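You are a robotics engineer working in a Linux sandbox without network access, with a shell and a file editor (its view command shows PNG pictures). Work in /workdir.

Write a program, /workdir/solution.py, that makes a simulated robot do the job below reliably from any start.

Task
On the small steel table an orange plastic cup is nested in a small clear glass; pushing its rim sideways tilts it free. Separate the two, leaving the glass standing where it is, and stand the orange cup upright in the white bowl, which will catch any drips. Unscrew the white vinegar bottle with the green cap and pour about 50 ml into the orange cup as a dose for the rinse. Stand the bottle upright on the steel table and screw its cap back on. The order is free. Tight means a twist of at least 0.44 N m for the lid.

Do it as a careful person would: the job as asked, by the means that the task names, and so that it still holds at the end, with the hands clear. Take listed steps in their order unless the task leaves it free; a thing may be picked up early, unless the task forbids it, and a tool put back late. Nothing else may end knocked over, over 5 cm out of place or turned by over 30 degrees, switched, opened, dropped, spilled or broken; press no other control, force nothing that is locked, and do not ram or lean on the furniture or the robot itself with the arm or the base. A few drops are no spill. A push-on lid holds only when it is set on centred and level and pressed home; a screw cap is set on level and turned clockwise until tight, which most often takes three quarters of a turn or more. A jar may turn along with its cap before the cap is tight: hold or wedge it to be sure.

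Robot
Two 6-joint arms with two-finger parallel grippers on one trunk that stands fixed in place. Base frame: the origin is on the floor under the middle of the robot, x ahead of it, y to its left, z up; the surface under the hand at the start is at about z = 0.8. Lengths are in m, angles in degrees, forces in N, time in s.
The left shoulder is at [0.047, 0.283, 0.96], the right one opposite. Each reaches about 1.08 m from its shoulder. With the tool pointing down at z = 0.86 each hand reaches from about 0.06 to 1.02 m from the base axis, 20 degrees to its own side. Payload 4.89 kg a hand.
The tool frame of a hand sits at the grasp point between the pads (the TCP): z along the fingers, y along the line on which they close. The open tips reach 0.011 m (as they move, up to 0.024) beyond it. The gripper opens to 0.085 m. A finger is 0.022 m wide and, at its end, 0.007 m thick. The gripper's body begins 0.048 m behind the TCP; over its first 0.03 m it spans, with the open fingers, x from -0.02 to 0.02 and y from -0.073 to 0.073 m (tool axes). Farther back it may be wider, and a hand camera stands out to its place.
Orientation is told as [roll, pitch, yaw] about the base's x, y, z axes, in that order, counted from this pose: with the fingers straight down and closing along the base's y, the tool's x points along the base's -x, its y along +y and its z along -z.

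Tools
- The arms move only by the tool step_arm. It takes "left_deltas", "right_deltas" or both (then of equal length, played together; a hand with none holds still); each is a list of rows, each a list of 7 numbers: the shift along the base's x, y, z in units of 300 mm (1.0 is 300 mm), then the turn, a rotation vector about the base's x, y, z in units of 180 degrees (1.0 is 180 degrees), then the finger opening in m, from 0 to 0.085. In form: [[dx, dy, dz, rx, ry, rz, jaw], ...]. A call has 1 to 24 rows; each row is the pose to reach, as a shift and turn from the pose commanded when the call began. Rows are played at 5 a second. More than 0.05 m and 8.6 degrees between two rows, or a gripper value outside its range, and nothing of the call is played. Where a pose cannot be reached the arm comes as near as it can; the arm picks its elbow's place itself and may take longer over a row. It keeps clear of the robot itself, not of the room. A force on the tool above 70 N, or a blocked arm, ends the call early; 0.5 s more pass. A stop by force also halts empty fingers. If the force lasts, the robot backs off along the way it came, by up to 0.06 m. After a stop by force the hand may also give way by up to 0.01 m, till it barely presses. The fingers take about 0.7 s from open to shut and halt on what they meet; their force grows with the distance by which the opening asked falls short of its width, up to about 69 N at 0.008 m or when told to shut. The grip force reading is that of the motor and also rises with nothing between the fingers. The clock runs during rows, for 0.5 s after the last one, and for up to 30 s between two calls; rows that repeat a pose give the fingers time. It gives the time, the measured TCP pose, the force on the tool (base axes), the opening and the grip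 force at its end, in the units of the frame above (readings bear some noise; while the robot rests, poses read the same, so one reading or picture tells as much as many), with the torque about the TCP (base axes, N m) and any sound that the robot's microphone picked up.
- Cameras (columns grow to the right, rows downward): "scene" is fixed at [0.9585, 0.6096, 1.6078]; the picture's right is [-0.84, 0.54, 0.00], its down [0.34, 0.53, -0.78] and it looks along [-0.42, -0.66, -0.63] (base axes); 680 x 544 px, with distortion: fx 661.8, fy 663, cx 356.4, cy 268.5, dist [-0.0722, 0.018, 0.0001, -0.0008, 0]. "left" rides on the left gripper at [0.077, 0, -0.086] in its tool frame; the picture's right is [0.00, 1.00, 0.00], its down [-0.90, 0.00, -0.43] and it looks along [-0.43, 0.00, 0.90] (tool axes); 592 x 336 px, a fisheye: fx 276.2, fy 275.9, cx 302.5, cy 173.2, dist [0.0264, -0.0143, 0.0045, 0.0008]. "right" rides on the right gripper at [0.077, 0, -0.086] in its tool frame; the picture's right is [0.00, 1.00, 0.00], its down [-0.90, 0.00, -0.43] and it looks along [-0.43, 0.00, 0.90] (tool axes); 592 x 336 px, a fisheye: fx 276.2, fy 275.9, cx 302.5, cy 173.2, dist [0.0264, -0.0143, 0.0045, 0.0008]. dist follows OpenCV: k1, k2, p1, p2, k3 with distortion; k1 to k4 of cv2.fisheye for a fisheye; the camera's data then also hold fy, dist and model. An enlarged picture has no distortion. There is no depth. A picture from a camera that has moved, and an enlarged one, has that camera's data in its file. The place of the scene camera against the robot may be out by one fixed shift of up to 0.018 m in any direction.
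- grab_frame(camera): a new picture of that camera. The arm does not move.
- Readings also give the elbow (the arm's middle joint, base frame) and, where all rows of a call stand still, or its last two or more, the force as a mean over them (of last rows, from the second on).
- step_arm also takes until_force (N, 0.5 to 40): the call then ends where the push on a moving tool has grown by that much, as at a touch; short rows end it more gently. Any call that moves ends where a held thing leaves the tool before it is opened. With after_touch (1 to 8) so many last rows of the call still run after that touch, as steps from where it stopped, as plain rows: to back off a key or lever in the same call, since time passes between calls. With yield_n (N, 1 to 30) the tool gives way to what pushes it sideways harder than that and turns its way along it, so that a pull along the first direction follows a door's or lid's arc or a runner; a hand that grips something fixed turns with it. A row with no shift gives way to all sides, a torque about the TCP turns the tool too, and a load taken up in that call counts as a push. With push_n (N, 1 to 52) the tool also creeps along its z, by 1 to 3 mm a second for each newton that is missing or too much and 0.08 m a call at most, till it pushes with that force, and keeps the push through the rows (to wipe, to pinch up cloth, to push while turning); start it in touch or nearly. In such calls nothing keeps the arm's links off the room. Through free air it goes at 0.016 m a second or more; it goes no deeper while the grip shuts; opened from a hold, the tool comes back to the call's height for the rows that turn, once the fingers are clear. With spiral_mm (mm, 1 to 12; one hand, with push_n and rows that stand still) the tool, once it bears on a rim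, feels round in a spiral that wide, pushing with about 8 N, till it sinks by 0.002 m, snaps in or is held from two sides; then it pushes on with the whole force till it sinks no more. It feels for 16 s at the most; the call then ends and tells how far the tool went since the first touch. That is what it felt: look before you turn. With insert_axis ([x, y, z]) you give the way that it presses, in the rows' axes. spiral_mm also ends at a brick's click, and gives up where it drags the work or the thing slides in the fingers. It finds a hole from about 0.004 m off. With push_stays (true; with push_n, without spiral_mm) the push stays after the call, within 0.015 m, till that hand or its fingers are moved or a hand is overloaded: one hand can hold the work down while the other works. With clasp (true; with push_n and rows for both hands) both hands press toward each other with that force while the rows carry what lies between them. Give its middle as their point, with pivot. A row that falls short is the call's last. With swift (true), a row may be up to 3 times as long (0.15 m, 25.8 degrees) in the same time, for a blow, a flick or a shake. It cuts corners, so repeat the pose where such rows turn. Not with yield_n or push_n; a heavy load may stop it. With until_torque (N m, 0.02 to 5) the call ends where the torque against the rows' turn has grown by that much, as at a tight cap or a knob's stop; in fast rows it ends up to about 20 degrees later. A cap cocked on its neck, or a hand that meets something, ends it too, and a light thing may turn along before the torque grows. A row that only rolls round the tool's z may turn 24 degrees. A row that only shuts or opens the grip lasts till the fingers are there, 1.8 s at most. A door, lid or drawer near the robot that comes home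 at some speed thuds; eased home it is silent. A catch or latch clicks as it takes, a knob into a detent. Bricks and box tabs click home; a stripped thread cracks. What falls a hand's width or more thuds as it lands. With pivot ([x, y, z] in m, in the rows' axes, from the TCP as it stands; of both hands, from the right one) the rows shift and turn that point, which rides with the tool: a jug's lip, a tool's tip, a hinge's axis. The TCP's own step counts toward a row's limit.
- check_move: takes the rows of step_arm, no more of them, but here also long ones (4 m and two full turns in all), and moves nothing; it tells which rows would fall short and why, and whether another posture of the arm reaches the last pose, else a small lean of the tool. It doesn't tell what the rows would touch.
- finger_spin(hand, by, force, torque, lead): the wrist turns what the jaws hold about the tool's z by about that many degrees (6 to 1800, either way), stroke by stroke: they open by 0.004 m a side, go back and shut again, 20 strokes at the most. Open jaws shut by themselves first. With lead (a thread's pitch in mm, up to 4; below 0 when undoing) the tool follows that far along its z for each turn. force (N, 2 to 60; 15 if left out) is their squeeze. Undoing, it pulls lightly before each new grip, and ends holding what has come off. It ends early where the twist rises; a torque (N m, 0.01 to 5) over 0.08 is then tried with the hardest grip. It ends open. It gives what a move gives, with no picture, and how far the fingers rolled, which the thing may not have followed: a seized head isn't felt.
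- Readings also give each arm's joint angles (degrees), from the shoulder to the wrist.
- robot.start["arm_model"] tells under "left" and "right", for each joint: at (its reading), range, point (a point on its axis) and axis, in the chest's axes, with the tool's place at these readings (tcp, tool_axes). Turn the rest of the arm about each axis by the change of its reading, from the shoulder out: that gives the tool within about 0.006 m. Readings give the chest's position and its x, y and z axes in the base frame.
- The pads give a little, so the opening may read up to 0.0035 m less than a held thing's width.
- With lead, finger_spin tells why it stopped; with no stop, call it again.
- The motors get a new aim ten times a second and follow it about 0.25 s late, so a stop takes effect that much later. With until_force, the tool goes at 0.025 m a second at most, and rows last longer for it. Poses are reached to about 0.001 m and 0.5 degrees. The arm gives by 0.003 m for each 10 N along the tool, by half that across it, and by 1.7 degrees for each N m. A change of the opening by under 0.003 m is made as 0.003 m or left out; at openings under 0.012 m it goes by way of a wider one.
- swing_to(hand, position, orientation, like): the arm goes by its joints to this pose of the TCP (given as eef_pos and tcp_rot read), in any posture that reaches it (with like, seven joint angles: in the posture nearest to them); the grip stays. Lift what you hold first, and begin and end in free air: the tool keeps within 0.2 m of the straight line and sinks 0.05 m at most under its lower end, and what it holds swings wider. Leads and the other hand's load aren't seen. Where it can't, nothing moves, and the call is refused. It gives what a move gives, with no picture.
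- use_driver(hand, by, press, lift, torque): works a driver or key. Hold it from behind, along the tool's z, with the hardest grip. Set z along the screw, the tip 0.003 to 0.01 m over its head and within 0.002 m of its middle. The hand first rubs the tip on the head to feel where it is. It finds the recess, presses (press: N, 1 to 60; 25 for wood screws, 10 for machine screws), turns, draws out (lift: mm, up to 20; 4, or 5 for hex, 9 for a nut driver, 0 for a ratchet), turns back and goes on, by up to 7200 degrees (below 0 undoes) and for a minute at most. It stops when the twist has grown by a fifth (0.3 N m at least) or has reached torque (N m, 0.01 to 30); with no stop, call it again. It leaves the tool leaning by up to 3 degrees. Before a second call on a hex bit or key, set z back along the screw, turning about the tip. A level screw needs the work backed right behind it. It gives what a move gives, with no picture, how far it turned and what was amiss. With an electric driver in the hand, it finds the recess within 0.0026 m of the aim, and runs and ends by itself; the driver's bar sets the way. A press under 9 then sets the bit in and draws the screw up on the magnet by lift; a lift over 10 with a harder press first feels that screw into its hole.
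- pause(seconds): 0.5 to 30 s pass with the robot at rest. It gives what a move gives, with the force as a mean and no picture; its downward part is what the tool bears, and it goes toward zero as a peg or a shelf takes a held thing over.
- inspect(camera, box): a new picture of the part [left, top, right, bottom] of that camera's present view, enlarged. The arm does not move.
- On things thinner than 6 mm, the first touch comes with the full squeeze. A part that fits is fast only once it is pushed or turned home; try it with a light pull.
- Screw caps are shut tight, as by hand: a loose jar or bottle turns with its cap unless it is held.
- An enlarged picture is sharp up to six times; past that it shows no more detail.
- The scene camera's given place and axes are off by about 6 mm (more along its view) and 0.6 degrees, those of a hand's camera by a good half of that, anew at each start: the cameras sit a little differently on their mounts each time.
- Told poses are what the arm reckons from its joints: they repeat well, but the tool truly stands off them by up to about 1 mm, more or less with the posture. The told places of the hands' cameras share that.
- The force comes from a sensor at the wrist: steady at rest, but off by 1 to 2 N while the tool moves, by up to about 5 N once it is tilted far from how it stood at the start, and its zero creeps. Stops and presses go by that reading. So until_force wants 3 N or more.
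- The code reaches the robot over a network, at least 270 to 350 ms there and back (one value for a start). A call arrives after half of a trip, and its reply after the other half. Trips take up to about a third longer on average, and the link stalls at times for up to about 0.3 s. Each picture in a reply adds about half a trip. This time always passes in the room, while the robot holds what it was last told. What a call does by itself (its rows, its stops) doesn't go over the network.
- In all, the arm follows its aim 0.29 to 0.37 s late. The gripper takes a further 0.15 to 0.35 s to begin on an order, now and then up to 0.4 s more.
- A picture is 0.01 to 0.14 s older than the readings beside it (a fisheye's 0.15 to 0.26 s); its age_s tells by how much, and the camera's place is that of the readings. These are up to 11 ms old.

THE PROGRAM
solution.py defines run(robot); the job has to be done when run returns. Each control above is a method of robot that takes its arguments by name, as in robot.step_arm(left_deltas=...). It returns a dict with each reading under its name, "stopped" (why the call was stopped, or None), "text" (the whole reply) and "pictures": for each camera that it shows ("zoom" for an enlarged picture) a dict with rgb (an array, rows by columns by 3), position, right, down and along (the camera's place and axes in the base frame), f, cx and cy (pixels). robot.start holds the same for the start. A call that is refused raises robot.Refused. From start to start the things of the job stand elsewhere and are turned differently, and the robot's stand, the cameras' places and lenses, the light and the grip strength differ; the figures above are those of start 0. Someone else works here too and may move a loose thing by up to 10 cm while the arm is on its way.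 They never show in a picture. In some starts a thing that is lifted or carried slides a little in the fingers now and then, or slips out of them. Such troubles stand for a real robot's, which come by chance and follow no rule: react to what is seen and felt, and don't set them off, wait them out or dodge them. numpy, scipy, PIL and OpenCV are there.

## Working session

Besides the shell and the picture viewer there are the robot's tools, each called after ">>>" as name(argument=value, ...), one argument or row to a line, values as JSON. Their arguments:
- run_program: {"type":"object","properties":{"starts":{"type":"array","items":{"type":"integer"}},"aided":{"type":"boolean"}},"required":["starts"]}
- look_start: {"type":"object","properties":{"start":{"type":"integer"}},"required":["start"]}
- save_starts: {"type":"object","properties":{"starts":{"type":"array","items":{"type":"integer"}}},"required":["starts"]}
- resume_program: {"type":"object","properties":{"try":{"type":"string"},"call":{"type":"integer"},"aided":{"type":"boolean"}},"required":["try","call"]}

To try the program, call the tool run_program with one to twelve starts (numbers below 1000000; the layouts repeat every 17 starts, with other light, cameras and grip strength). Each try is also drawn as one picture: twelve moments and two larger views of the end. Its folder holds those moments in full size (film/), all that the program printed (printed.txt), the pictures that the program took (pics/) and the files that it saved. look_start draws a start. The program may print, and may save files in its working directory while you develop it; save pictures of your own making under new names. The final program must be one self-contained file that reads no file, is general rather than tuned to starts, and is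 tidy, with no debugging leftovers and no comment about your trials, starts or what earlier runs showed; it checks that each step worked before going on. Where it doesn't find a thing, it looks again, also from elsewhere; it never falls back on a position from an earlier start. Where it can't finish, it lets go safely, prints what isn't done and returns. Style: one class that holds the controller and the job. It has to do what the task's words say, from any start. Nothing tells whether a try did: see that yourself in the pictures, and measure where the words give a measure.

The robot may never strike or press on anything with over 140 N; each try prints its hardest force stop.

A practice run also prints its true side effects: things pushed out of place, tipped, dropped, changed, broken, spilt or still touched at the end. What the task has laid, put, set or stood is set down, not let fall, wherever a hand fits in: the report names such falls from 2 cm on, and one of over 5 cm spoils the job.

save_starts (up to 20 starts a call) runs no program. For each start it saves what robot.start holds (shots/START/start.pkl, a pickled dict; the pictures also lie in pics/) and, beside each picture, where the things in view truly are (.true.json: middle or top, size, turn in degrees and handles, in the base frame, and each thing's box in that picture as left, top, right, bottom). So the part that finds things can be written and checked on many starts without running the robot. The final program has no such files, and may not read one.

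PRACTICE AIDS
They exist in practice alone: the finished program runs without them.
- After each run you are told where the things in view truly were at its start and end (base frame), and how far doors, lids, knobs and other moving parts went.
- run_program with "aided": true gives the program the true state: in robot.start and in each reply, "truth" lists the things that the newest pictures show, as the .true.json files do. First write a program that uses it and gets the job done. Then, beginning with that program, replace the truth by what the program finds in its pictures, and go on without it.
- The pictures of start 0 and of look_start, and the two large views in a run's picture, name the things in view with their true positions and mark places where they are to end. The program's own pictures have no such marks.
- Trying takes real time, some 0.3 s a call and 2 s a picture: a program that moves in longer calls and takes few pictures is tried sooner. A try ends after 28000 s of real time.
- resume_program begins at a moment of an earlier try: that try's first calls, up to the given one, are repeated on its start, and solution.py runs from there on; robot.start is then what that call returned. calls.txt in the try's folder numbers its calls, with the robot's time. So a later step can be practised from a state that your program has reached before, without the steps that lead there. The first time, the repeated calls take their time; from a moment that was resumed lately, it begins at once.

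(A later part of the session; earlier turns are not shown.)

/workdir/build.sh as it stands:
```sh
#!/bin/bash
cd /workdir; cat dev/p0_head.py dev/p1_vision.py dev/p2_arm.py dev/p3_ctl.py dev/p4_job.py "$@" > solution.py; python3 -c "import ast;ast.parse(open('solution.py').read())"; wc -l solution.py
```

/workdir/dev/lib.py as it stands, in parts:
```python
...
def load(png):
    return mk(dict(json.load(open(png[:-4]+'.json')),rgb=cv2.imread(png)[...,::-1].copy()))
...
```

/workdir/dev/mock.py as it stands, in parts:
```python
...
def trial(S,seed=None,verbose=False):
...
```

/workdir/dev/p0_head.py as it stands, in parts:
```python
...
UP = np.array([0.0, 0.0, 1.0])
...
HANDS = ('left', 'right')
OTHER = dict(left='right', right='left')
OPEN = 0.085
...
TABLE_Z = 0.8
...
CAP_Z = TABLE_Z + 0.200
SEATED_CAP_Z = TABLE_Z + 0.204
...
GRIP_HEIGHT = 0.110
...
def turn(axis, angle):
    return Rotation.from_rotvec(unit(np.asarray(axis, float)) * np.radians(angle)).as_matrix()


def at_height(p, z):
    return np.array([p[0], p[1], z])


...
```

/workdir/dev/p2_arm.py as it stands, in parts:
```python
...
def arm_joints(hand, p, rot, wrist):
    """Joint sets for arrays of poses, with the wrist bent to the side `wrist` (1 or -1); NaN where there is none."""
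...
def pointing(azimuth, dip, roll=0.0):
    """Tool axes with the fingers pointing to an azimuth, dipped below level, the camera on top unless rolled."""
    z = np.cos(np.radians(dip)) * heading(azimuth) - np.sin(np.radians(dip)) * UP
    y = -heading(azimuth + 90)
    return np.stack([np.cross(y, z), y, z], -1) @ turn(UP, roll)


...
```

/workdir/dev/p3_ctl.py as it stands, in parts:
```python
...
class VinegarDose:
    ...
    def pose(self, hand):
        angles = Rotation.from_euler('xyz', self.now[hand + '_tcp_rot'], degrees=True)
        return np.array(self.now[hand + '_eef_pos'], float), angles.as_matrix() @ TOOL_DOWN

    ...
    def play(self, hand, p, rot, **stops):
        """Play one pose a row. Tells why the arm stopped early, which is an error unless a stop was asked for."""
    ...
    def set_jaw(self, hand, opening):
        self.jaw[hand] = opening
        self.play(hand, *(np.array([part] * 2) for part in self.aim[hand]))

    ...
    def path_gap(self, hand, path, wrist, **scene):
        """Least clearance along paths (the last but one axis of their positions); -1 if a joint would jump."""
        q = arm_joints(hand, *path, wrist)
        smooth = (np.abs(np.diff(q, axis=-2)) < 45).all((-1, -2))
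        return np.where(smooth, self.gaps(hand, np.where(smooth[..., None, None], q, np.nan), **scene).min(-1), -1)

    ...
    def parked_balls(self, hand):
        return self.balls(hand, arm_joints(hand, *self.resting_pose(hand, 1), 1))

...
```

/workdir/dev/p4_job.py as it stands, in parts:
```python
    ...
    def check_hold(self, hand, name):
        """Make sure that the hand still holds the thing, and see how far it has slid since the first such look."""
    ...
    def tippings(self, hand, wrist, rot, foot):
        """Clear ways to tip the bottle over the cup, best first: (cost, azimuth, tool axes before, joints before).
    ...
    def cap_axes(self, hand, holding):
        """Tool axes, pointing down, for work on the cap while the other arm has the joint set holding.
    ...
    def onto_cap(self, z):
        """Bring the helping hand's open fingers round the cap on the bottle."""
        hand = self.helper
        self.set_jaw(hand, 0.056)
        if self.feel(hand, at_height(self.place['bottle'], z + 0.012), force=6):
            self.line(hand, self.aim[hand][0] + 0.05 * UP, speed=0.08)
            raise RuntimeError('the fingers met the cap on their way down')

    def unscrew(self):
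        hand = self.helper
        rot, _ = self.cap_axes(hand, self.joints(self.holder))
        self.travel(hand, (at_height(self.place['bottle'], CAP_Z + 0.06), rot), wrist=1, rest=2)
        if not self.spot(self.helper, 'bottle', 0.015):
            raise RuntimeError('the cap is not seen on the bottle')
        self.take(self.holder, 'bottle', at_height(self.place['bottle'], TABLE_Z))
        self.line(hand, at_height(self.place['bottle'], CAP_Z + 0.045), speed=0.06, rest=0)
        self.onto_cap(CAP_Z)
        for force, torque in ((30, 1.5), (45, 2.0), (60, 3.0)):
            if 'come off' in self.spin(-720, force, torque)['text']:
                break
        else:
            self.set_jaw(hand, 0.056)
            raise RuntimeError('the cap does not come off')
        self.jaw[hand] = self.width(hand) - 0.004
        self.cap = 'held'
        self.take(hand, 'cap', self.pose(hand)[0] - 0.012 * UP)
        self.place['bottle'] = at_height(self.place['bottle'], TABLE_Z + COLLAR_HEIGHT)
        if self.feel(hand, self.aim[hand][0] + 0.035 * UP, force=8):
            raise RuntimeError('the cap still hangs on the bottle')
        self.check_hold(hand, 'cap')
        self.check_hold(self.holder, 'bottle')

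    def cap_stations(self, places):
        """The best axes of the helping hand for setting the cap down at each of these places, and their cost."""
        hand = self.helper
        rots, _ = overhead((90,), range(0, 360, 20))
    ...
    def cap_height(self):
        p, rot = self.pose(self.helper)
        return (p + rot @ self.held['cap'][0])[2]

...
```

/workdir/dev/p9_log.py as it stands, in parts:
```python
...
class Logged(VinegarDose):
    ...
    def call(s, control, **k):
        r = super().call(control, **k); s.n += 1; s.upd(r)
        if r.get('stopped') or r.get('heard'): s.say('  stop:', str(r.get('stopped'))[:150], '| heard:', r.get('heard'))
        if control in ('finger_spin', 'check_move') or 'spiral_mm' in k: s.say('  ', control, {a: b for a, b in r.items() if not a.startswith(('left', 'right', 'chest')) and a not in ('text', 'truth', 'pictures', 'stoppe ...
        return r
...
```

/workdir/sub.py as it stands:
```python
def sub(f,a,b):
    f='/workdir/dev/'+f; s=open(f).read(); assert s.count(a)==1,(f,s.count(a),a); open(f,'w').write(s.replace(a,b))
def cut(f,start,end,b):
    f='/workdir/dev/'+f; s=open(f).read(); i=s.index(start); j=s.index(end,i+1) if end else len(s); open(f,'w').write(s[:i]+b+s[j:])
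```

```bash
cd /workdir && for s in 0 7 1; do echo "== $s"; sed -n '/lay_cap/,$p' runs/017_start$s/printed.txt | grep -v "t .* tilt .* ml" | grep -v '^\.\.\.' | sed 's/stopped in row.*asked.*/touch/' | cut -c1-170 | head -62; done
```

```text
== 0
[70 156 r314] lay_cap
[71 156 r317]    see cup scene None [0.424 0.129 0.874] sc 0.85 dz 0.0 err [-1. -3.]
[71 156 r317]    see bowl scene None [0.428 0.131 0.853] sc 0.67 dz 0.0 err [ 2. -1.]
[73 165 r340]    hold cap True w 0.0352 [-1. -0. 13.] [-0.007  0.003 -1.   ] tilt 0.0 err [-0.9 -0.3 -0.2] true tilt 0 true in tool [-0.1 -0.3 12.8]
[75 170 r352]    stop: touch
[78 174 r364]    see cap right 0.02 [ 0.7361 -0.0313  0.811 ] sc 0.63 dz -1.9 err [ 0.1 -1.3]
[78 174 r364] pour
[78 174 r364]  bring_bottle
[81 182 r385]     see cup scene None [0.424 0.129 0.874] sc 0.85 dz 0.0 err [-1. -3.]
[81 182 r385]     see bowl scene None [0.428 0.131 0.853] sc 0.65 dz 0.0 err [ 2. -1.]
[83 185 r392]     hold bottle True w 0.0651 [-109.6    0.2   10.5] [ 0.996  0.    -0.086] tilt 0.1 err [-0.  -0.9  0.1] true tilt 0 true in tool [-6.1 -0.7  1.8]
[85 190 r404]     hold bottle True w 0.0651 [-109.9    0.2   10.1] [ 0.997  0.    -0.082] tilt 0.4 err [-0.2 -1.1 -0. ] true tilt 0 true in tool [-6.2 -0.9  1.9]
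[87 195 r416]     see cup right 0.015 [0.4254 0.1313 0.874 ] sc 0.61 dz 0.0 err [ 0.4 -0.7]
[89 200 r426]    hold bottle True w 0.0651 [-109.3    0.2   11.3] [ 0.995  0.    -0.095] tilt 43.7 err [-1.2 -0.8 -0. ] true tilt 44 true in tool [-4.9 -0.2  2.5]
[163 264 r850] return_bottle
[168 279 r896]    hold bottle True w 0.0651 [-109.4    0.2   10.6] [ 0.996  0.    -0.087] tilt 0.3 err [-0.9 -0.7 -0.4] true tilt 0 true in tool [-5.3 -0.4  2.4]
[170 283 r912]    hold bottle True w 0.0651 [-109.8    0.2   10.4] [ 0.996  0.    -0.085] tilt 0.3 err [-0.8 -1.1 -0.6] true tilt 0 true in tool [-5.5 -0.8  2.6]
[172 288 r928]    stop: touch
[177 296 r946] fetch_cap
[178 296 r949]    see cap scene None [ 0.7393 -0.0303  0.811 ] sc 1.00 dz 1.6 err [ 3.3 -0.3]
[180 301 r962]    see cap right 0.02 [ 0.7361 -0.0314  0.811 ] sc 0.98 dz -1.6 err [ 0.1 -1.4]
[182 304 r969]    see cap right 0.02 [ 0.736  -0.0315  0.811 ] sc 0.82 dz -0.6 err [-0.  -1.5]
[184 307 r980]    see cap right 0.02 [ 0.736 -0.031  0.811] sc 0.59 dz -0.7 err [ 0. -1.]
[186 310 r989]    hold cap False w 0.0352 [ 0.4 -0.  12.5] [-0.003 -0.002 -1.   ] tilt 0.0 err [-0. -0. -0.] true tilt 0 true in tool [ 0.3 -0.  12.5]
[187 313 r995] seat_cap
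[187 313 r995]  line_up_cap
[189 317 r1015]     hold cap True w 0.0352 [ 0.4  0.  12.5] [-0.003 -0.002 -1.   ] tilt 0.1 err [-1.1 -0.9  0. ] true tilt 1 true in tool [-1.   0.4 12.5]
[190 317 r1019]     see bottle right 0.02 [0.593  0.0322 0.985 ] sc 0.70 dz -0.7 err [ 0.  -0.8]
[192 320 r1031]     hold cap True w 0.0352 [ 0.2  0.  11.3] [-0.003 -0.002 -1.   ] tilt 0.2 err [-1.  -0.1  0.5] true tilt 1 true in tool [-0.8 -0.2 11.8]
[193 320 r1036]     see bottle right 0.02 [0.5932 0.0326 0.985 ] sc 0.71 dz -0.4 err [ 0.2 -0.4]
[195 322 r1046]     hold cap True w 0.0352 [ 0.2  0.  11.9] [-0.003 -0.002 -1.   ] tilt 0.2 err [-1.4 -0.3  0.3] true tilt 1 true in tool [-1.2 -0.2 12.2]
[196 322 r1050]     see bottle right 0.02 [0.5933 0.0325 0.985 ] sc 0.70 dz -0.5 err [ 0.3 -0.5]
[199 331 r1080]    stop: touch
[200 331 r1084]    hold cap True w 0.0352 [7.7 0.  4.5] [-0.003 -0.002 -1.   ] tilt 0.1 err [-8.6 -2.8  7.1] true tilt 0 true in tool [-1.3 -0.2 11.6]
[201 349 r1156]     step_arm {'time': 349.1, 'the right tool went since the first touch': [-0.0004, 0.0005, 0.0]} [0.5921, 0.0336, 1.0155] 0.0352 [0.593, 0.034, 1.003] | 
[202 349 r1161]    hold cap True w 0.0352 [7.8 0.  4.7] [-0.003 -0.002 -1.   ] tilt 0.4 err [-8.3 -3.   7.7] true tilt 0 true in tool [-0.9  0.1 12.5]
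[203 352 r1171]  line_up_cap
[205 354 r1180]     hold cap True w 0.0352 [ 0.2  0.  11.8] [-0.003 -0.002 -1.   ] tilt 0.2 err [-1.2 -0.7  0.7] true tilt 0 true in tool [-1.1  0.2 12.5]
[206 354 r1184]     see bottle right 0.02 [0.5931 0.0323 0.985 ] sc 0.70 dz -0.6 err [ 0.1 -0.7]
[208 357 r1195]     hold cap True w 0.0352 [ 0.3  0.  11.5] [-0.003 -0.002 -1.   ] tilt 0.2 err [-0.9 -0.8  0.8] true tilt 0 true in tool [-0.9  0.4 12.3]
[209 357 r1199]     see bottle right 0.02 [0.5933 0.0325 0.985 ] sc 0.70 dz -0.8 err [ 0.3 -0.5]
[211 359 r1209]     hold cap True w 0.0352 [ 0.2  0.  11.5] [-0.003 -0.002 -1.   ] tilt 0.2 err [-1.  0.  1.] true tilt 0 true in tool [-0.7 -0.4 12.5]
[212 359 r1214]     see bottle right 0.02 [0.5933 0.0324 0.985 ] sc 0.70 dz -0.6 err [ 0.3 -0.6]
[215 368 r1244]    stop: touch
[216 368 r1249]    hold cap True w 0.0352 [8.3 0.  5. ] [-0.003 -0.002 -1.   ] tilt 0.2 err [-8.7 -3.3  6.8] true tilt 0 true in tool [-1.  -0.1 11.8]
[217 386 r1324]     step_arm {'time': 385.8, 'the right tool went since the first touch': [0.0006, 0.0004, 0.0001]} [0.5939, 0.0331, 1.0157] 0.0352 [0.594, 0.033, 1.004] 
[218 386 r1327]    hold cap True w 0.0352 [8.2 0.  4.8] [-0.003 -0.002 -1.   ] tilt 0.3 err [-7.8 -2.8  6.9] true tilt 0 true in tool [-0.1 -0.1 11.7]
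[219 389 r1338]  line_up_cap
[221 390 r1348]     hold cap True w 0.0352 [ 0.1  0.  11.7] [-0.003 -0.002 -1.   ] tilt 0.3 err [-0.5 -0.1  0.4] true tilt 0 true in tool [-0.4 -0.1 12.1]
[222 390 r1352]     see bottle right 0.02 [0.5939 0.0324 0.985 ] sc 0.70 dz -0.3 err [ 0.9 -0.6]
[224 393 r1363]     hold cap True w 0.0352 [ 0.4  0.  11.6] [-0.003 -0.002 -1.   ] tilt 0.3 err [-1.1 -0.   0.6] true tilt 0 true in tool [-0.6 -0.4 12.2]
[225 393 r1367]     see bottle right 0.02 [0.594  0.0324 0.985 ] sc 0.70 dz -0.4 err [ 1.  -0.6]
[227 396 r1377]     hold cap True w 0.0352 [ 0.2  0.  11.7] [-0.003 -0.002 -1.   ] tilt 0.3 err [-0.7 -0.6  0.6] true tilt 0 true in tool [-0.7  0.3 12.3]
[228 396 r1380]     see bottle right 0.02 [0.5941 0.0324 0.985 ] sc 0.70 dz -0.5 err [ 1.1 -0.6]
[230 399 r1388]     hold cap True w 0.0352 [ 0.6  0.  11.6] [-0.003 -0.002 -1.   ] tilt 0.3 err [-1.5 -0.5  0.7] true tilt 0 true in tool [-1.  -0.1 12.3]
[231 399 r1391]     see bottle right 0.02 [0.5938 0.0323 0.985 ] sc 0.70 dz -0.5 err [ 0.8 -0.7]
[233 402 r1400]     hold cap True w 0.0352 [ 0.4  0.  11.7] [-0.003 -0.002 -1.   ] tilt 0.3 err [-1.  -0.3  0.6] true tilt 0 true in tool [-0.6 -0.1 12.3]
[234 402 r1404]     see bottle right 0.02 [0.5939 0.0324 0.985 ] sc 0.70 dz -0.5 err [ 0.9 -0.6]
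[237 410 r1430]    stop: touch
[238 410 r1434]    hold cap True w 0.0352 [7.9 0.  4.8] [-0.003 -0.002 -1.   ] tilt 0.3 err [-8.2 -2.8  7. ] true tilt 0 true in tool [-0.8 -0.2 11.9]
[239 428 r1486]     step_arm {'time': 428.2, 'the right tool went since the first touch': [-0.0003, 0.0002, -0.0001]} [0.5928, 0.0332, 1.0157] 0.0352 [0.594, 0.033, 1.004
[240 428 r1489]    hold cap True w 0.0352 [7.8 0.  4.7] [-0.003 -0.002 -1.   ] tilt 0.1 err [-8.5 -2.5  7. ] true tilt 0 true in tool [-1.  -0.6 11.7]
== 7
[61 143 r295] lay_cap
[62 143 r298]    see cup scene None [0.673 0.103 0.874] sc 0.86 dz 0.0 err [ 4. -3.]
[62 143 r298]    see bowl scene None [0.677 0.103 0.853] sc 0.72 dz 0.0 err [ 8. -2.]
[65 155 r330]    hold cap False w 0.0352 [ 0.1 -0.  12. ] [-0.005  0.002 -1.   ] tilt 0.1 err [ 0.8 -0.3  0.8] true tilt 0 true in tool [ 0.5  0.7 12.8]
[67 160 r343]    stop: touch
[70 164 r356]    see cap right 0.02 [ 0.6895 -0.0849  0.811 ] sc 0.67 dz -2.0 err [0.5 0.1]
[70 164 r356] pour
[70 164 r356]  bring_bottle
[72 170 r370]     see cup scene None [0.673 0.103 0.874] sc 0.87 dz 0.0 err [ 4. -3.]
[72 170 r371]     see bowl scene None [0.675 0.101 0.853] sc 0.71 dz 0.0 err [ 6. -4.]
[74 173 r379]     hold bottle True w 0.0651 [-108.8   -0.8    8.9] [ 0.997  0.003 -0.079] tilt 0.3 err [-0.1  0.3  0.3] true tilt 0 true in tool [-5.3 -0.2  1. ]
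[76 177 r389]     hold bottle True w 0.0651 [-109.    -0.8    8.2] [ 0.997  0.003 -0.071] tilt 0.4 err [0.4 1.3 0.1] true tilt 1 true in tool [-5.4  0.9  0.7]
[79 185 r407]     see cup right 0.015 [0.6698 0.1059 0.874 ] sc 0.26 dz 0.0 err [ 0.8 -0.1]
[81 189 r417]    hold bottle True w 0.0651 [-109.1   -0.8    9.2] [ 0.997  0.003 -0.082] tilt 43.8 err [ 0.2  1.  -0.8] true tilt 44 true in tool [-5.6  0.9  0.6]
[155 260 r850] return_bottle
[160 274 r895]    hold bottle True w 0.0651 [-109.2   -0.8    8. ] [ 0.998  0.003 -0.069] tilt 0.5 err [-0.1  0.6  0.2] true tilt 1 true in tool [-5.6  0.2  1.1]
[162 278 r911]    hold bottle True w 0.0651 [-109.1   -0.8    8.7] [ 0.997  0.003 -0.076] tilt 0.7 err [-0.2  0.6  0.4] true tilt 1 true in tool [-5.8 -0.   1.3]
[164 283 r927]    stop: touch
[169 292 r947] fetch_cap
[170 292 r950]    see cap scene None none
[172 298 r962]    see cap right 0.02 [ 0.6895 -0.0849  0.811 ] sc 0.70 dz -2.0 err [0.5 0.1]
[174 300 r970]    see cap right 0.02 [ 0.6896 -0.0849  0.811 ] sc 0.62 dz -2.2 err [0.6 0.1]
[176 304 r980]    see cap right 0.02 [ 0.6896 -0.0848  0.811 ] sc 0.61 dz -2.0 err [0.6 0.2]
[178 307 r988]    hold cap False w 0.0352 [ 1.3 -0.  12.2] [-0.002  0.003 -1.   ] tilt 0.0 err [0.4 0.4 0. ] true tilt 0 true in tool [ 1.9 -0.1 12.2]
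[179 309 r994] seat_cap
[179 309 r994]  line_up_cap
[181 313 r1009]     hold cap True w 0.0352 [ 1.3  0.  12.2] [-0.002  0.003 -1.   ] tilt 0.3 err [ 0.9 -0.7  0.1] true tilt 1 true in tool [ 1.8  0.9 12.3]
[182 313 r1013]     see bottle right 0.02 [ 0.4988 -0.1112  0.985 ] sc 0.70 dz -0.2 err [-0.2  0.8]
[184 316 r1025]     hold cap True w 0.0352 [ 1.3  0.  12. ] [-0.002  0.003 -1.   ] tilt 0.3 err [ 0.2  0.1 -0.4] true tilt 1 true in tool [ 1.5 -0.  11.6]
[185 316 r1029]     see bottle right 0.02 [ 0.499  -0.1111  0.985 ] sc 0.70 dz -0.4 err [0.  0.9]
[188 323 r1054]    stop: touch
[189 323 r1058]    hold cap False w 0.0352 [ 1.3  0.  12. ] [-0.002  0.003 -1.   ] tilt 0.3 err [ 0.3 -0.   0.1] true tilt 1 true in tool [ 1.6  0.1 12.1]
[190 343 r1133]     step_arm {'time': 342.7, 'the right tool went since the first touch': [-0.0006, 0.0012, 0.0001]} [0.4996, -0.1099, 1.0156] 0.0352 [0.498, -0.11, 1.004
[191 343 r1138]    hold cap True w 0.0352 [8.8 0.  4.9] [-0.002  0.003 -1.   ] tilt 0.3 err [-6.6 -2.9  6.7] true tilt 0 true in tool [ 1.6  0.5 11.6]
[192 346 r1149]  line_up_cap
[194 347 r1159]     hold cap True w 0.0352 [ 1.3  0.  12. ] [-0.002  0.003 -1.   ] tilt 0.6 err [ 0.3 -0.2  0.5] true tilt 1 true in tool [ 1.5  0.3 12.5]
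[195 347 r1163]     see bottle right 0.02 [ 0.4994 -0.111   0.985 ] sc 0.69 dz -0.0 err [0.4 1. ]
[197 351 r1174]     hold cap True w 0.0352 [ 1.2  0.  12.1] [-0.002  0.003 -1.   ] tilt 0.6 err [0.7 0.4 0.3] true tilt 1 true in tool [ 2.  -0.2 12.4]
[198 351 r1178]     see bottle right 0.02 [ 0.4995 -0.1111  0.985 ] sc 0.70 dz -0.2 err [0.5 0.9]
[201 358 r1199]    stop: touch
[202 358 r1203]    hold cap False w 0.0352 [ 1.2  0.  12.1] [-0.002  0.003 -1.   ] tilt 0.6 err [ 0.1  0.1 -0.1] true tilt 1 true in tool [ 1.3 -0.1 12. ]
[203 364 r1229]    stop: stopped in row 3 (right hand): it sank and bears again, or is held from two sides; the commanded pose is now the measured one | heard: None
[203 364 r1229]     step_arm {'time': 363.7, 'the right tool went since the first touch': [-0.0006, -0.0007, -0.0154], 'stopped in row 3 (right hand)': 'it sank and bears
[204 364 r1234]    hold cap True w 0.0352 [8.8 0.  4.9] [-0.002  0.003 -1.   ] tilt 0.1 err [-6.3 -3.3  6.7] true tilt 0 true in tool [ 1.8  0.9 11.6]
[205 367 r1244]  line_up_cap
[207 369 r1254]     hold cap True w 0.0352 [ 0.9  0.  12.2] [-0.002  0.003 -1.   ] tilt 0.1 err [ 0.6 -0.6 -0.5] true tilt 0 true in tool [ 1.3  0.8 11.7]
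[208 369 r1258]     see bottle right 0.02 [ 0.4987 -0.1107  0.985 ] sc 0.70 dz -0.4 err [0.7 1.3]
[210 372 r1270]     hold cap True w 0.0352 [ 1.2  0.  11.6] [-0.002  0.003 -1.   ] tilt 0.1 err [ 0.4 -0.3  0.6] true tilt 0 true in tool [ 1.4  0.4 12.2]
[211 372 r1275]     see bottle right 0.02 [ 0.499  -0.1108  0.985 ] sc 0.70 dz -0.2 err [1.  1.2]
[213 375 r1287]     hold cap True w 0.0352 [ 1.2  0.  11.8] [-0.002  0.003 -1.   ] tilt 0.1 err [0.3 0.1 0.4] true tilt 0 true in tool [ 1.5 -0.  12.2]
[214 375 r1291]     see bottle right 0.02 [ 0.4989 -0.111   0.985 ] sc 0.69 dz -0.4 err [0.9 1. ]
[217 384 r1319]    stop: touch
[218 384 r1324]    hold cap True w 0.0352 [8.6 0.  4.8] [-0.002  0.003 -1.   ] tilt 0.2 err [-6.4 -2.9  6.9] true tilt 0 true in tool [ 1.6  0.4 11.6]
[219 402 r1394]     step_arm {'time': 402.5, 'the right tool went since the first touch': [-0.0017, -0.0018, 0.0001]} [0.4981, -0.1121, 1.0157] 0.0352 [0.496, -0.112, 1.0
[220 402 r1397]    hold cap True w 0.0352 [8.9 0.  4.9] [-0.002  0.003 -1.   ] tilt 0.6 err [-6.1 -3.3  6.6] true tilt 1 true in tool [ 2.1  0.8 11.7]
[221 406 r1408]  line_up_cap
[223 407 r1418]     hold cap True w 0.0352 [ 1.2  0.  12.1] [-0.002  0.003 -1.   ] tilt 0.8 err [ 0.5 -0.5 -0.3] true tilt 1 true in tool [ 1.5  0.7 11.8]
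[224 407 r1422]     see bottle right 0.02 [ 0.4984 -0.1102  0.985 ] sc 0.70 dz -0.3 err [0.4 0.8]
[226 410 r1432]     hold cap True w 0.0352 [ 1.2  0.  11.7] [-0.002  0.003 -1.   ] tilt 0.8 err [ 0.4 -0.3  0.2] true tilt 1 true in tool [ 1.4  0.4 11.9]
[227 410 r1436]     see bottle right 0.02 [ 0.4988 -0.1103  0.985 ] sc 0.70 dz -0.0 err [0.8 0.7]
[230 420 r1459]    stop: touch
[231 420 r1461]    hold cap True w 0.0352 [8.2 0.  5. ] [-0.002  0.003 -1.   ] tilt 0.8 err [-6.1 -2.7  6.9] true tilt 0 true in tool [ 1.5  0.6 11.8]
== 1
[68 150 r306] lay_cap
[69 150 r309]    see cup scene None [0.581 0.14  0.874] sc 0.81 dz 0.0 err [-1. -1.]
[69 150 r309]    see bowl scene None [0.581 0.14  0.853] sc 0.84 dz 0.0 err [-1.  0.]
[71 158 r329]    hold cap True w 0.0347 [-1. -0. 13.] [-0.003  0.003 -1.   ] tilt 0.0 err [-1.   0.5 -2.5] true tilt 0 true in tool [-0.1  0.5 10.5]
[73 163 r341]    stop: touch
[76 168 r352]    see cap right 0.02 [0.4064 0.051  0.811 ] sc 0.61 dz -2.7 err [0.4 1. ]
[76 168 r352] pour
[76 168 r352]  bring_bottle
[79 176 r375]     see cup scene None [0.581 0.14  0.874] sc 0.82 dz 0.0 err [-1. -1.]
[79 176 r375]     see bowl scene None [0.585 0.14  0.853] sc 0.76 dz 0.0 err [3. 0.]
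[81 179 r383]     hold bottle True w 0.0648 [-109.     1.    10.2] [ 0.996 -0.001 -0.094] tilt 0.6 err [0.3 1.8 0.5] true tilt 0 true in tool [-5.8  0.5  2.3]
[83 184 r396]     hold bottle True w 0.0648 [-108.4    1.    10.7] [ 0.995 -0.001 -0.1  ] tilt 0.5 err [-0.1  1.6  0.3] true tilt 1 true in tool [-5.2  0.1  1.7]
[85 189 r409]     see cup right 0.015 [0.5824 0.1414 0.874 ] sc 0.67 dz 0.0 err [0.4 0.4]
[87 194 r420]    hold bottle True w 0.0648 [-108.7    1.    11.6] [ 0.994 -0.001 -0.109] tilt 43.5 err [0.4 1.6 1.1] true tilt 44 true in tool [-5.4  0.1  2. ]
[163 262 r883] return_bottle
[167 274 r935]    hold bottle True w 0.0648 [-109.     1.    11.3] [ 0.994 -0.001 -0.106] tilt 0.2 err [-0.3  2.   0.6] true tilt 1 true in tool [-5.9 -0.2  2.1]
[169 278 r949]    hold bottle True w 0.0648 [-109.1    1.    10.2] [ 0.996 -0.001 -0.094] tilt 0.4 err [-0.6  1.3  0. ] true tilt 1 true in tool [-5.5 -0.1  1.5]
[171 283 r960]    stop: touch
[176 292 r976] fetch_cap
[177 292 r978]    see cap scene None [0.406  0.0528 0.811 ] sc 0.84 dz -76.5 err [-0.   2.8]
[179 297 r992]    see cap right 0.02 [0.406  0.0514 0.811 ] sc 0.97 dz -2.6 err [0.  1.4]
[181 300 r1000]    see cap right 0.02 [0.406  0.0513 0.811 ] sc 0.89 dz -2.0 err [0.  1.3]
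[183 303 r1012]    see cap right 0.02 [0.406  0.0509 0.811 ] sc 0.74 dz -1.5 err [0.  0.9]
[185 306 r1023]    hold cap False w 0.0357 [ 0.1  0.  12.7] [ 0.002  0.003 -1.   ] tilt 0.0 err [ 0.3  0.7 -0. ] true tilt 0 true in tool [ 0.9 -0.1 12.7]
[186 309 r1031] seat_cap
[186 309 r1031]  line_up_cap
[188 312 r1052]     hold cap True w 0.0353 [ 0.1  0.  12.7] [ 0.002  0.003 -1.   ] tilt 0.3 err [ 0.5  0.8 -0.3] true tilt 1 true in tool [ 0.9  0.  12.4]
[189 312 r1056]     see bottle right 0.02 [0.3162 0.1652 0.985 ] sc 0.70 dz 0.5 err [0.2 2.2]
[191 316 r1068]     hold cap True w 0.0353 [-0.2  0.  13.2] [ 0.002  0.003 -1.   ] tilt 0.3 err [ 0.6  0.2 -0.9] true tilt 1 true in tool [ 0.3  0.4 12.3]
[192 316 r1072]     see bottle right 0.02 [0.3162 0.1652 0.985 ] sc 0.70 dz 0.6 err [0.2 2.2]
[195 322 r1092]    stop: touch
[196 322 r1095]    hold cap False w 0.0353 [-0.2  0.  13.2] [ 0.002  0.003 -1.   ] tilt 0.2 err [ 0.6  0.9 -0.6] true tilt 1 true in tool [ 0.9  0.1 12.6]
[197 331 r1125]    stop: stopped in row 3 (right hand): it sank and bears again, or is held from two sides; the commanded pose is now the measured one | heard: None
[197 331 r1125]     step_arm {'time': 330.6, 'the right tool went since the first touch': [-0.0003, -0.0022, -0.0154], 'stopped in row 3 (right hand)': 'it sank and bears
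[198 331 r1129]    hold cap True w 0.0353 [7.2 0.  6.2] [ 0.002  0.003 -1.   ] tilt 0.4 err [-3.1 -5.5  5.8] true tilt 0 true in tool [ 1.   0.1 12. ]
[199 334 r1140]  line_up_cap
[201 335 r1149]     hold cap True w 0.0353 [-0.3  0.  13.3] [ 0.002  0.003 -1.   ] tilt 0.4 err [ 0.5  1.  -1.3] true tilt 1 true in tool [ 0.8  0.  12. ]
[202 335 r1153]     see bottle right 0.02 [0.3162 0.1648 0.985 ] sc 0.69 dz 0.2 err [0.2 1.8]
[204 338 r1165]     hold cap True w 0.0353 [-0.   0.  13.2] [ 0.002  0.003 -1.   ] tilt 0.3 err [ 0.2  0.5 -0.8] true tilt 1 true in tool [ 0.5 -0.1 12.4]
[205 338 r1169]     see bottle right 0.02 [0.3161 0.1648 0.985 ] sc 0.70 dz 0.6 err [0.1 1.8]
[208 348 r1196]    stop: touch
[209 348 r1200]    hold cap True w 0.0353 [6.9 0.  6.1] [ 0.002  0.003 -1.   ] tilt 0.2 err [-3.  -5.9  6.1] true tilt 0 true in tool [ 0.3  0.3 12.2]
[210 366 r1275]     step_arm {'time': 365.6, 'the right tool went since the first touch': [0.0003, 0.0001, 0.0]} [0.3166, 0.1643, 1.0162] 0.0353 [0.316, 0.164, 1.004] | r
[211 366 r1280]    hold cap True w 0.0353 [6.9 0.  6.4] [ 0.002  0.003 -1.   ] tilt 0.0 err [-2.9 -5.7  5.8] true tilt 0 true in tool [ 0.5  0.3 12.2]
[212 368 r1290]  line_up_cap
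[214 370 r1299]     hold cap True w 0.0353 [-0.3  0.  13.1] [ 0.002  0.003 -1.   ] tilt 0.1 err [ 0.1  1.2 -0.2] true tilt 0 true in tool [ 0.9 -0.5 12.9]
[215 370 r1302]     see bottle right 0.02 [0.3164 0.1651 0.985 ] sc 0.70 dz 0.1 err [0.4 2.1]
[217 373 r1313]     hold cap True w 0.0353 [-0.   0.  12.8] [ 0.002  0.003 -1.   ] tilt 0.1 err [ 0.5  0.7 -0.8] true tilt 0 true in tool [ 0.9  0.1 12. ]
[218 373 r1316]     see bottle right 0.02 [0.3161 0.1651 0.985 ] sc 0.70 dz 0.5 err [0.1 2.1]
[221 382 r1342]    stop: touch
[222 382 r1346]    hold cap True w 0.0353 [7.3 0.  6.4] [ 0.002  0.003 -1.   ] tilt 0.0 err [-3.2 -5.6  5.8] true tilt 0 true in tool [ 0.8 -0.  12.2]
[223 400 r1416]     step_arm {'time': 400.3, 'the right tool went since the first touch': [0.0013, 0.0028, 0.0003]} [0.3177, 0.167, 1.0165] 0.0353 [0.317, 0.166, 1.004] |
[224 400 r1420]    hold cap True w 0.0353 [6.6 0.  6.4] [ 0.002  0.003 -1.   ] tilt 0.6 err [-2.6 -5.8  6.2] true tilt 1 true in tool [ 0.2  0.6 12.5]
[225 404 r1430]  line_up_cap
[227 405 r1440]     hold cap True w 0.0347 [-0.3  0.   9.1] [ 0.002  0.003 -1.   ] tilt 0.6 err [ 0.6  0.8 -1.3] true tilt 0 true in tool [0.7 0.1 7.8]
[228 405 r1442]     see bottle right 0.02 [0.3167 0.1659 0.985 ] sc 0.69 dz 0.6 err [0.7 1.9]
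[230 408 r1451]     hold cap True w 0.0347 [-0.1  0.   8.6] [ 0.002  0.003 -1.   ] tilt 0.7 err [ 0.5  0.2 -0.1] true tilt 0 true in tool [0.3 0.3 8.5]
[231 408 r1454]     see bottle right 0.02 [0.317  0.1658 0.985 ] sc 0.70 dz 0.8 err [1.  2.8]
[233 411 r1460]     hold cap True w 0.0347 [-0.1  0.   8.6] [ 0.002  0.003 -1.   ] tilt 0.7 err [-0.   1.2 -0.1] true tilt 0 true in tool [ 0.9 -0.6  8.5]
[234 411 r1462]     see bottle right 0.02 [0.3169 0.166  0.985 ] sc 0.70 dz 0.8 err [0.9 2. ]
[237 420 r1480]    stop: touch
[238 420 r1483]    hold cap False w 0.0347 [-0.1  0.   8.6] [ 0.002  0.003 -1.   ] tilt 0.4 err [-0.   0.9 -0.8] true tilt 1 true in tool [ 0.7 -0.5  7.8]
```

```bash
cd /workdir && for s in 0 2; do echo "== $s"; grep "t .* tilt .* ml" runs/017_start$s/printed.txt | awk '$8>0 || $6>83' | cut -c1-120 | tail -42; done
```

```text
== 0
[90 200 r429]    t 199.6 tilt 44.0 ml 0.0 fz -0.6 mean None true tilt 44
[92 202 r434]    t 201.8 tilt 47.0 ml 0.0 fz -1.1 mean None true tilt 47
[94 203 r439]    t 203.4 tilt 50.0 ml 0.0 fz -0.7 mean None true tilt 50
[96 205 r444]    t 205.0 tilt 53.0 ml 0.0 fz -0.2 mean None true tilt 53
[98 207 r449]    t 206.7 tilt 56.0 ml 0.0 fz -0.2 mean None true tilt 56
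[100 208 r454]    t 208.4 tilt 58.9 ml 0.0 fz -1.0 mean None true tilt 59
[102 210 r459]    t 210.1 tilt 61.7 ml 0.0 fz -0.7 mean None true tilt 62
[104 212 r464]    t 211.8 tilt 64.2 ml 0.0 fz -0.4 mean None true tilt 64
[106 214 r469]    t 213.6 tilt 66.6 ml 0.0 fz -0.7 mean None true tilt 67
[108 215 r474]    t 215.2 tilt 68.8 ml 0.0 fz 0.1 mean None true tilt 69
[110 217 r479]    t 216.9 tilt 70.8 ml 0.0 fz -0.5 mean None true tilt 71
[112 218 r484]    t 218.5 tilt 72.7 ml 0.0 fz -0.6 mean None true tilt 73
[114 220 r489]    t 220.1 tilt 74.5 ml 0.0 fz -0.5 mean None true tilt 75
[116 222 r495]    t 221.7 tilt 76.1 ml 0.0 fz -1.3 mean None true tilt 76
[118 223 r499]    t 223.4 tilt 77.6 ml 0.0 fz -0.9 mean None true tilt 78
[120 225 r504]    t 225.0 tilt 79.1 ml 0.0 fz -0.8 mean None true tilt 79
[122 227 r513]    t 226.6 tilt 80.5 ml 0.0 fz -1.1 mean None true tilt 80
[124 228 r522]    t 228.3 tilt 81.9 ml 0.0 fz -1.4 mean None true tilt 82
[126 230 r533]    t 229.9 tilt 83.3 ml 0.0 fz -1.0 mean None true tilt 83
[128 232 r543]    t 231.6 tilt 84.7 ml 0.0 fz -0.9 mean None true tilt 85
[130 233 r553]    t 233.2 tilt 86.1 ml 0.0 fz -1.0 mean None true tilt 86
[132 235 r566]    t 234.8 tilt 87.5 ml 1.0 fz -1.7 mean None true tilt 88
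[134 237 r585]    t 236.7 tilt 87.5 ml 11.9 fz -1.7 mean [-4.93, 2.75, -1.62] true tilt 88
[136 239 r604]    t 238.6 tilt 87.5 ml 15.5 fz -1.4 mean [-4.92, 2.72, -1.57] true tilt 88
[138 240 r621]    t 240.3 tilt 87.9 ml 19.9 fz -1.6 mean None true tilt 88
[140 242 r631]    t 242.2 tilt 87.9 ml 21.6 fz -1.8 mean [-4.48, 2.7, -1.58] true tilt 88
[142 244 r643]    t 243.8 tilt 88.3 ml 21.1 fz -1.0 mean None true tilt 88
[144 246 r659]    t 245.7 tilt 88.3 ml 22.8 fz -1.0 mean [-4.54, 2.45, -1.04] true tilt 88
[146 247 r675]    t 247.3 tilt 88.7 ml 27.0 fz -0.6 mean None true tilt 89
[148 249 r699]    t 249.1 tilt 88.7 ml 34.9 fz -0.6 mean [-4.66, 2.29, -0.65] true tilt 89
[150 251 r727]    t 251.0 tilt 88.7 ml 40.4 fz -0.4 mean [-4.65, 2.27, -0.65] true tilt 89
[152 253 r748]    t 252.9 tilt 88.7 ml 44.1 fz -0.5 mean [-4.63, 2.3, -0.6] true tilt 89
[154 255 r771]    t 254.8 tilt 88.7 ml 46.0 fz -0.4 mean [-4.66, 2.27, -0.57] true tilt 89
[156 256 r789]    t 256.5 tilt 89.1 ml 47.0 fz -0.8 mean None true tilt 89
[158 258 r806]    t 258.4 tilt 89.1 ml 48.4 fz -0.7 mean [-4.57, 2.55, -0.76] true tilt 89
[160 260 r824]    t 260.0 tilt 89.6 ml 49.4 fz -0.9 mean None true tilt 90
[163 264 r850]    t 264.4 tilt 81.6 ml 54.3 fz -0.8 mean [-5.22, 2.68, -0.92] true tilt 82
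== 2
[93 210 r440]    t 210.1 tilt 44.0 ml 0.0 fz -1.7 mean None true tilt 44
[95 212 r446]    t 212.5 tilt 47.0 ml 0.0 fz -1.8 mean None true tilt 47
[97 214 r451]    t 214.3 tilt 50.0 ml 0.0 fz -1.8 mean None true tilt 50
[99 216 r455]    t 216.1 tilt 53.0 ml 0.0 fz -1.5 mean None true tilt 53
[101 218 r460]    t 217.8 tilt 56.0 ml 0.0 fz -1.8 mean None true tilt 56
[103 220 r465]    t 219.7 tilt 58.9 ml 0.0 fz -1.5 mean None true tilt 59
[105 221 r471]    t 221.4 tilt 61.7 ml 0.0 fz -1.9 mean None true tilt 62
[107 223 r476]    t 223.2 tilt 64.2 ml 0.0 fz -1.6 mean None true tilt 64
[109 225 r482]    t 225.0 tilt 66.6 ml 0.0 fz -1.8 mean None true tilt 67
[111 227 r487]    t 226.8 tilt 68.8 ml 0.0 fz -1.9 mean None true tilt 69
[113 229 r493]    t 228.6 tilt 70.8 ml 0.0 fz -1.6 mean None true tilt 71
[115 230 r499]    t 230.4 tilt 72.7 ml 0.0 fz -1.7 mean None true tilt 73
[117 232 r504]    t 232.2 tilt 74.5 ml 0.0 fz -1.7 mean None true tilt 74
[119 234 r509]    t 233.9 tilt 76.1 ml 0.0 fz -2.0 mean None true tilt 76
[121 236 r514]    t 235.7 tilt 77.6 ml 0.0 fz -2.0 mean None true tilt 77
[123 238 r519]    t 237.5 tilt 79.1 ml 0.0 fz -2.2 mean None true tilt 79
[125 240 r526]    t 239.5 tilt 80.5 ml 0.0 fz -2.1 mean None true tilt 81
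[127 241 r537]    t 241.3 tilt 81.9 ml 0.0 fz -2.1 mean None true tilt 82
[129 243 r548]    t 243.1 tilt 83.3 ml 0.0 fz -1.9 mean None true tilt 83
[131 245 r558]    t 244.9 tilt 84.7 ml 0.0 fz -2.2 mean None true tilt 85
[133 247 r569]    t 246.7 tilt 86.1 ml 0.0 fz -1.9 mean None true tilt 86
[135 249 r581]    t 248.6 tilt 87.5 ml 1.0 fz -2.1 mean None true tilt 87
[137 250 r589]    t 250.5 tilt 87.5 ml 0.0 fz -2.0 mean [1.12, -0.37, -1.92] true tilt 87
[139 252 r600]    t 252.3 tilt 88.9 ml 1.0 fz -2.1 mean None true tilt 89
[141 254 r620]    t 254.2 tilt 88.9 ml 8.1 fz -1.9 mean [1.11, -0.36, -1.92] true tilt 89
[143 256 r639]    t 256.1 tilt 88.9 ml 15.1 fz -1.7 mean [1.09, -0.39, -1.85] true tilt 89
[145 258 r657]    t 258.0 tilt 88.9 ml 18.7 fz -1.7 mean [1.1, -0.39, -1.78] true tilt 89
[147 260 r673]    t 259.8 tilt 89.3 ml 21.6 fz -1.8 mean None true tilt 89
[149 262 r693]    t 261.7 tilt 89.3 ml 27.0 fz -1.7 mean [1.1, -0.29, -1.8] true tilt 89
[151 264 r724]    t 263.5 tilt 89.7 ml 27.0 fz -1.4 mean None true tilt 90
[153 265 r744]    t 265.4 tilt 89.7 ml 34.0 fz -1.5 mean [1.09, -0.41, -1.66] true tilt 90
[155 267 r771]    t 267.3 tilt 89.7 ml 33.6 fz -1.6 mean [1.06, -0.39, -1.61] true tilt 90
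[157 269 r791]    t 269.2 tilt 90.5 ml 34.9 fz -1.6 mean None true tilt 91
[159 271 r813]    t 271.1 tilt 90.5 ml 41.3 fz -1.7 mean [1.16, -0.37, -1.68] true tilt 91
[161 273 r834]    t 273.1 tilt 90.5 ml 47.9 fz -1.7 mean [1.16, -0.35, -1.62] true tilt 91
[164 278 r857]    t 277.6 tilt 82.5 ml 53.8 fz -1.1 mean [1.15, -0.18, -1.0] true tilt 83
```

```bash
cd /workdir && cat > /tmp/ed2.py <<'EOF'
from sub import *
sub('p4_job.py', """            self.check_hold(hand, 'cap')
            if self.cap_height() > SEATED_CAP_Z + 0.004:
                self.play(hand, *(np.array([part] * 3) for part in self.aim[hand]), push_n=8, spiral_mm=4)
                self.check_hold(hand, 'cap')
            if self.cap_height() < SEATED_CAP_Z + 0.003:
""", """            if self.cap_height() > SEATED_CAP_Z + 0.006:
                self.play(hand, *(np.array([part] * 3) for part in self.aim[hand]), push_n=8, spiral_mm=4)
            if self.cap_height() < SEATED_CAP_Z + 0.006:
""")
EOF
python3 /tmp/ed2.py; cat runs/016_start*/printed.txt | grep -o "ml [0-9.]*" | awk '{print $2}' | sort -n | uniq -c | head -30 | tr '\n' ';'; ls runs/017_start2/s*.pkl; tail -12 runs/017_start2/calls.txt
cat > dev/x_torque.py <<'EOF'

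def run(robot):
    import pickle
    s = Logged.__new__(Logged); s.__dict__.update(pickle.load(open('/workdir/runs/017_start2/s208.pkl', 'rb'))); s.robot = robot; s.now = robot.start
    h = s.helper
    s.onto_cap(CAP_Z)
    s.set_jaw(h, 0.02)
    p, R = s.aim[h]
    def go(a):
        s.play(h, np.array([p] * 3), np.array([turn(UP, a) @ R] * 3))
        yaw = Rotation.from_matrix(s.pose(h)[1] @ R.T).as_rotvec(degrees=True)[2]
        r = s.call('grab_frame', camera=h)
        print(a, f'{yaw:.1f}', s.now[h + '_ft_torque'][2], s.now[s.holder + '_ft_torque'][2], s.now.get('heard'), s.truth['lid'].get('turn', s.truth['lid'].get('turned')), s.truth['cleaning vinegar bottle'].get('turn'))
    print(s.truth['lid'])
    for a in (0, -1, -2, -3, -4, -6, -4, -2, 0, 1, 2, 3, 4, 6, 8, 11, 15, 20, 25, 30, 36, 42, 36, 30, 24, 18, 12, 6, 0, -4, -8, -12, -16, -20): go(a)
EOF
./build.sh dev/p9_log.py dev/x_torque.py
```

```text
    136 0.0;    206 1.0;      1 2.5;      1 3.2;      2 3.6;      2 4.0;      1 4.7;      2 5.1;      1 5.8;      1 6.2;      1 6.6;      2 7.0;      2 7.3;      5 7.7;      2 8.1;      1 8.5;      3 8.8;      1 9.2;      2 9.6;    156 10.0;     10 10.4;      2 11.1;      1 11.5;      1 11.9;      2 12.3;      7 12.7;      4 13.1;      1 13.5;      3 13.9;      5 14.3;runs/017_start2/s000.pkl
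runs/017_start2/s016.pkl
runs/017_start2/s049.pkl
runs/017_start2/s063.pkl
runs/017_start2/s072.pkl
runs/017_start2/s081.pkl
runs/017_start2/s164.pkl
runs/017_start2/s177.pkl
runs/017_start2/s187.pkl
runs/017_start2/s204.pkl
runs/017_start2/s208.pkl
runs/017_start2/s211.pkl
202 346.6 s step_arm
203 347.0 s inspect
204 349.2 s step_arm
205 350.7 s step_arm
206 381.0 s finger_spin
207 383.7 s step_arm
208 384.0 s inspect
209 385.9 s step_arm
210 387.7 s step_arm
211 390.7 s step_arm
212 393.7 s step_arm
213 398.4 s step_arm
1643 solution.py
```

>>> resume_program(
  try="017_start2",
  call=208,
  aided=true,
)

```text
start 2: the program ran to its end; ended at 465 s after 71 calls; force stops 0; side effects: open vinegar is still touched; open vinegar/cap is still touched; picture: runs/018_start2/film.png
truly, at the start (base frame, m): dosing cup middle [0.74, 0.002, 0.843], turned 90.0 degrees; breakfast bowl middle [0.592, -0.169, 0.827], turned -157.0 degrees; cleaning vinegar bottle middle [0.362, -0.109, 0.904], turned -152.0 degrees; ware table top [0.6, -0.02, 0.8], turned 90.0 degrees; stud press lever middle [0.599, -0.43, 1.089], turned to -0.0 degrees (shut 0.0, open 19.0); press ram middle [0.64, -0.43, 0.991], slid to -0.0 (shut 0.0, open 0.042); lid middle [0.362, -0.109, 1.0], turned -152.0 degrees; apron strap middle [0.498, -0.425, 0.862], its own corners [[0.536, -0.559, 0.861], [0.544, -0.299, 0.861], [0.473, -0.293, 0.861], [0.464, -0.551, 0.862]], 100% lying open; small glass middle [0.74, 0.002, 0.825], turned 90.0 degrees
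truly, at the end (base frame, m): dosing cup middle [0.591, -0.17, 0.839], turned 76.0 degrees; breakfast bowl middle [0.592, -0.169, 0.827], turned -157.0 degrees; cleaning vinegar bottle middle [0.36, -0.109, 0.904], turned -158.0 degrees; ware table top [0.6, -0.02, 0.8], turned 90.0 degrees; lid middle [0.36, -0.109, 1.001], turned -109.0 degrees; apron strap middle [0.498, -0.425, 0.862], its own corners [[0.536, -0.559, 0.861], [0.544, -0.299, 0.861], [0.473, -0.293, 0.861], [0.464, -0.551, 0.862]], 100% lying open; small glass middle [0.74, 0.002, 0.825], turned 90.0 degrees; stud press lever middle [0.599, -0.43, 1.089], turned to -0.0 degrees (shut 0.0, open 19.0); press ram middle [0.64, -0.43, 0.991], slid to -0.0 (shut 0.0, open 0.042)
truly, parts that move: stud press lever turns from 0 (shut) to 19 (open) degrees: -0 at the start, -0 to -0 on the way, -0 at the end; press ram slides from 0 (shut) to 42 (open) mm: -0 at the start, -0 to -0 on the way, -0 at the end
{'name': 'lid', 'centre': [0.361, -0.109, 1.001], 'size': [0.036, 0.036, 0.022], 'yaw': -104.0, 'tilt': 0, 'foot_top_z': [0.989, 1.012], 'n': 211}
0 0.1 0.01 -0.3 None None None
-1 -0.5 0.26 -0.54 None None None
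-2 -1.1 0.52 -0.79 None None None
-3 -1.8 0.79 -1.08 None None None
-4 -2.4 0.83 -1.08 None None None
-6 -4.0 1.12 -1.4 None None None
-4 -2.9 0.63 -0.9 None None None
-2 -1.8 0.1 -0.41 None None None
0 -0.7 -0.34 0.05 None None None
1 -0.2 -0.57 0.29 None None None
2 0.4 -0.8 0.52 None None None
3 1.5 -0.82 0.52 None None None
4 2.6 -0.81 0.5 None None None
6 4.4 -0.82 0.55 None None None
8 6.6 -0.82 0.49 None None None
11 9.6 -0.71 0.43 None None None
15 13.9 -0.55 0.3 None None None
20 19.5 -0.34 0.08 None None None
25 24.7 -0.15 -0.09 None None None
30 30.0 -0.03 -0.27 None None None
36 35.8 -0.04 -0.28 None None None
42 41.8 -0.05 -0.26 None None None
36 36.0 0.04 -0.33 None None None
30 30.2 0.03 -0.34 None None None
24 24.5 0.11 -0.42 None None None
18 18.5 0.31 -0.57 None None None
12 13.1 0.49 -0.75 None None None
6 7.2 0.68 -0.95 None None None
0 1.5 0.81 -1.13 None None None
-4 -2.6 0.82 -1.09 None None None
-8 -5.1 1.58 -1.83 None None None
-12 -9.3 1.56 -1.86 None None None
-16 -13.5 1.44 -1.69 None None None
-20 -17.0 1.76 -2.07 None None None
```

```bash
cd /workdir
cat > /tmp/l4.py <<'EOF'
import sys; sys.argv=['x']
src=open('/workdir/dev/mock.py').read().split("if __name__")[0]; exec(src)
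class M(Mock):
    def plan_bottle(s):
        grip = at_height(s.place['bottle'], TABLE_Z + GRIP_HEIGHT)
        for hand, wrist, dip in itertools.product(HANDS, (-1, 1), (5, 12)):
            az=np.arange(-180,180,10)
            rots = np.array([pointing(a, dip) for a in az])
            inwards = np.array([0.11, 0.07, 0.035, 0, 0, 0])[:, None] * rots[:, None, :, 2]
            p = grip - inwards + np.outer([0, 0, 0, 0, 0.05, 0.10], UP)
            scene = dict(ignore=('bottle',), jaw=OPEN, load=(), other=s.parked_balls(OTHER[hand]))
            room = s.path_gap(hand, (p, rots[:, None]), wrist, **scene)
            ways=s.tippings(hand, wrist, rots[0], -GRIP_HEIGHT * UP @ rots[0])
            print(hand,wrist,dip,[(int(az[k]),int(room[k]*1000),int(1000*s.cap_axes(OTHER[hand],arm_joints(hand,p[k,3],rots[k],wrist))[1])) for k in np.flatnonzero(room>0.01)],len(ways))
        raise SystemExit
Mock=M
trial(4)
EOF
OMP_NUM_THREADS=1 python3 /tmp/l4.py
```

```text
left -1 5 [] 9
left -1 12 [] 10
left 1 5 [(-180, 45, -88), (-170, 45, -73), (-160, 45, -56), (-150, 45, -37), (-140, 45, -24), (-130, 45, -18), (-120, 45, -13), (-110, 45, -8), (-100, 10, -4), (80, 13, -62), (90, 19, -63), (100, 24, -70), (110, 22, -74), (140, 20, -96), (150, 45, -103), (160, 41, -108), (170, 41, -103)] 13
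left 1 12 [(-180, 56, -70), (-170, 56, -56), (-160, 56, -40), (-150, 56, -22), (-140, 56, -11), (-130, 56, -7), (-120, 56, -1), (-110, 47, 3), (50, 15, -51), (80, 19, -54), (90, 26, -59), (100, 32, -81), (110, 40, -63), (120, 33, -58), (130, 33, -63), (140, 39, -73), (150, 56, -79), (160, 56, -82), (170, 56, -79)] 18
right -1 5 [(40, 16, 22), (50, 24, 21), (60, 31, 22), (70, 31, 21), (80, 24, 22), (90, 23, 21)] 6
right -1 12 [(40, 16, 7), (50, 24, 6), (60, 32, 7), (70, 40, 6), (80, 43, 7), (90, 48, 6)] 6
right 1 5 [(-180, 45, 22), (140, 20, 22), (150, 45, 21), (160, 41, 22), (170, 41, 21)] 6
right 1 12 [(-180, 56, 7), (140, 39, 7), (150, 56, 6), (160, 56, 7), (170, 56, 6)] 15
```

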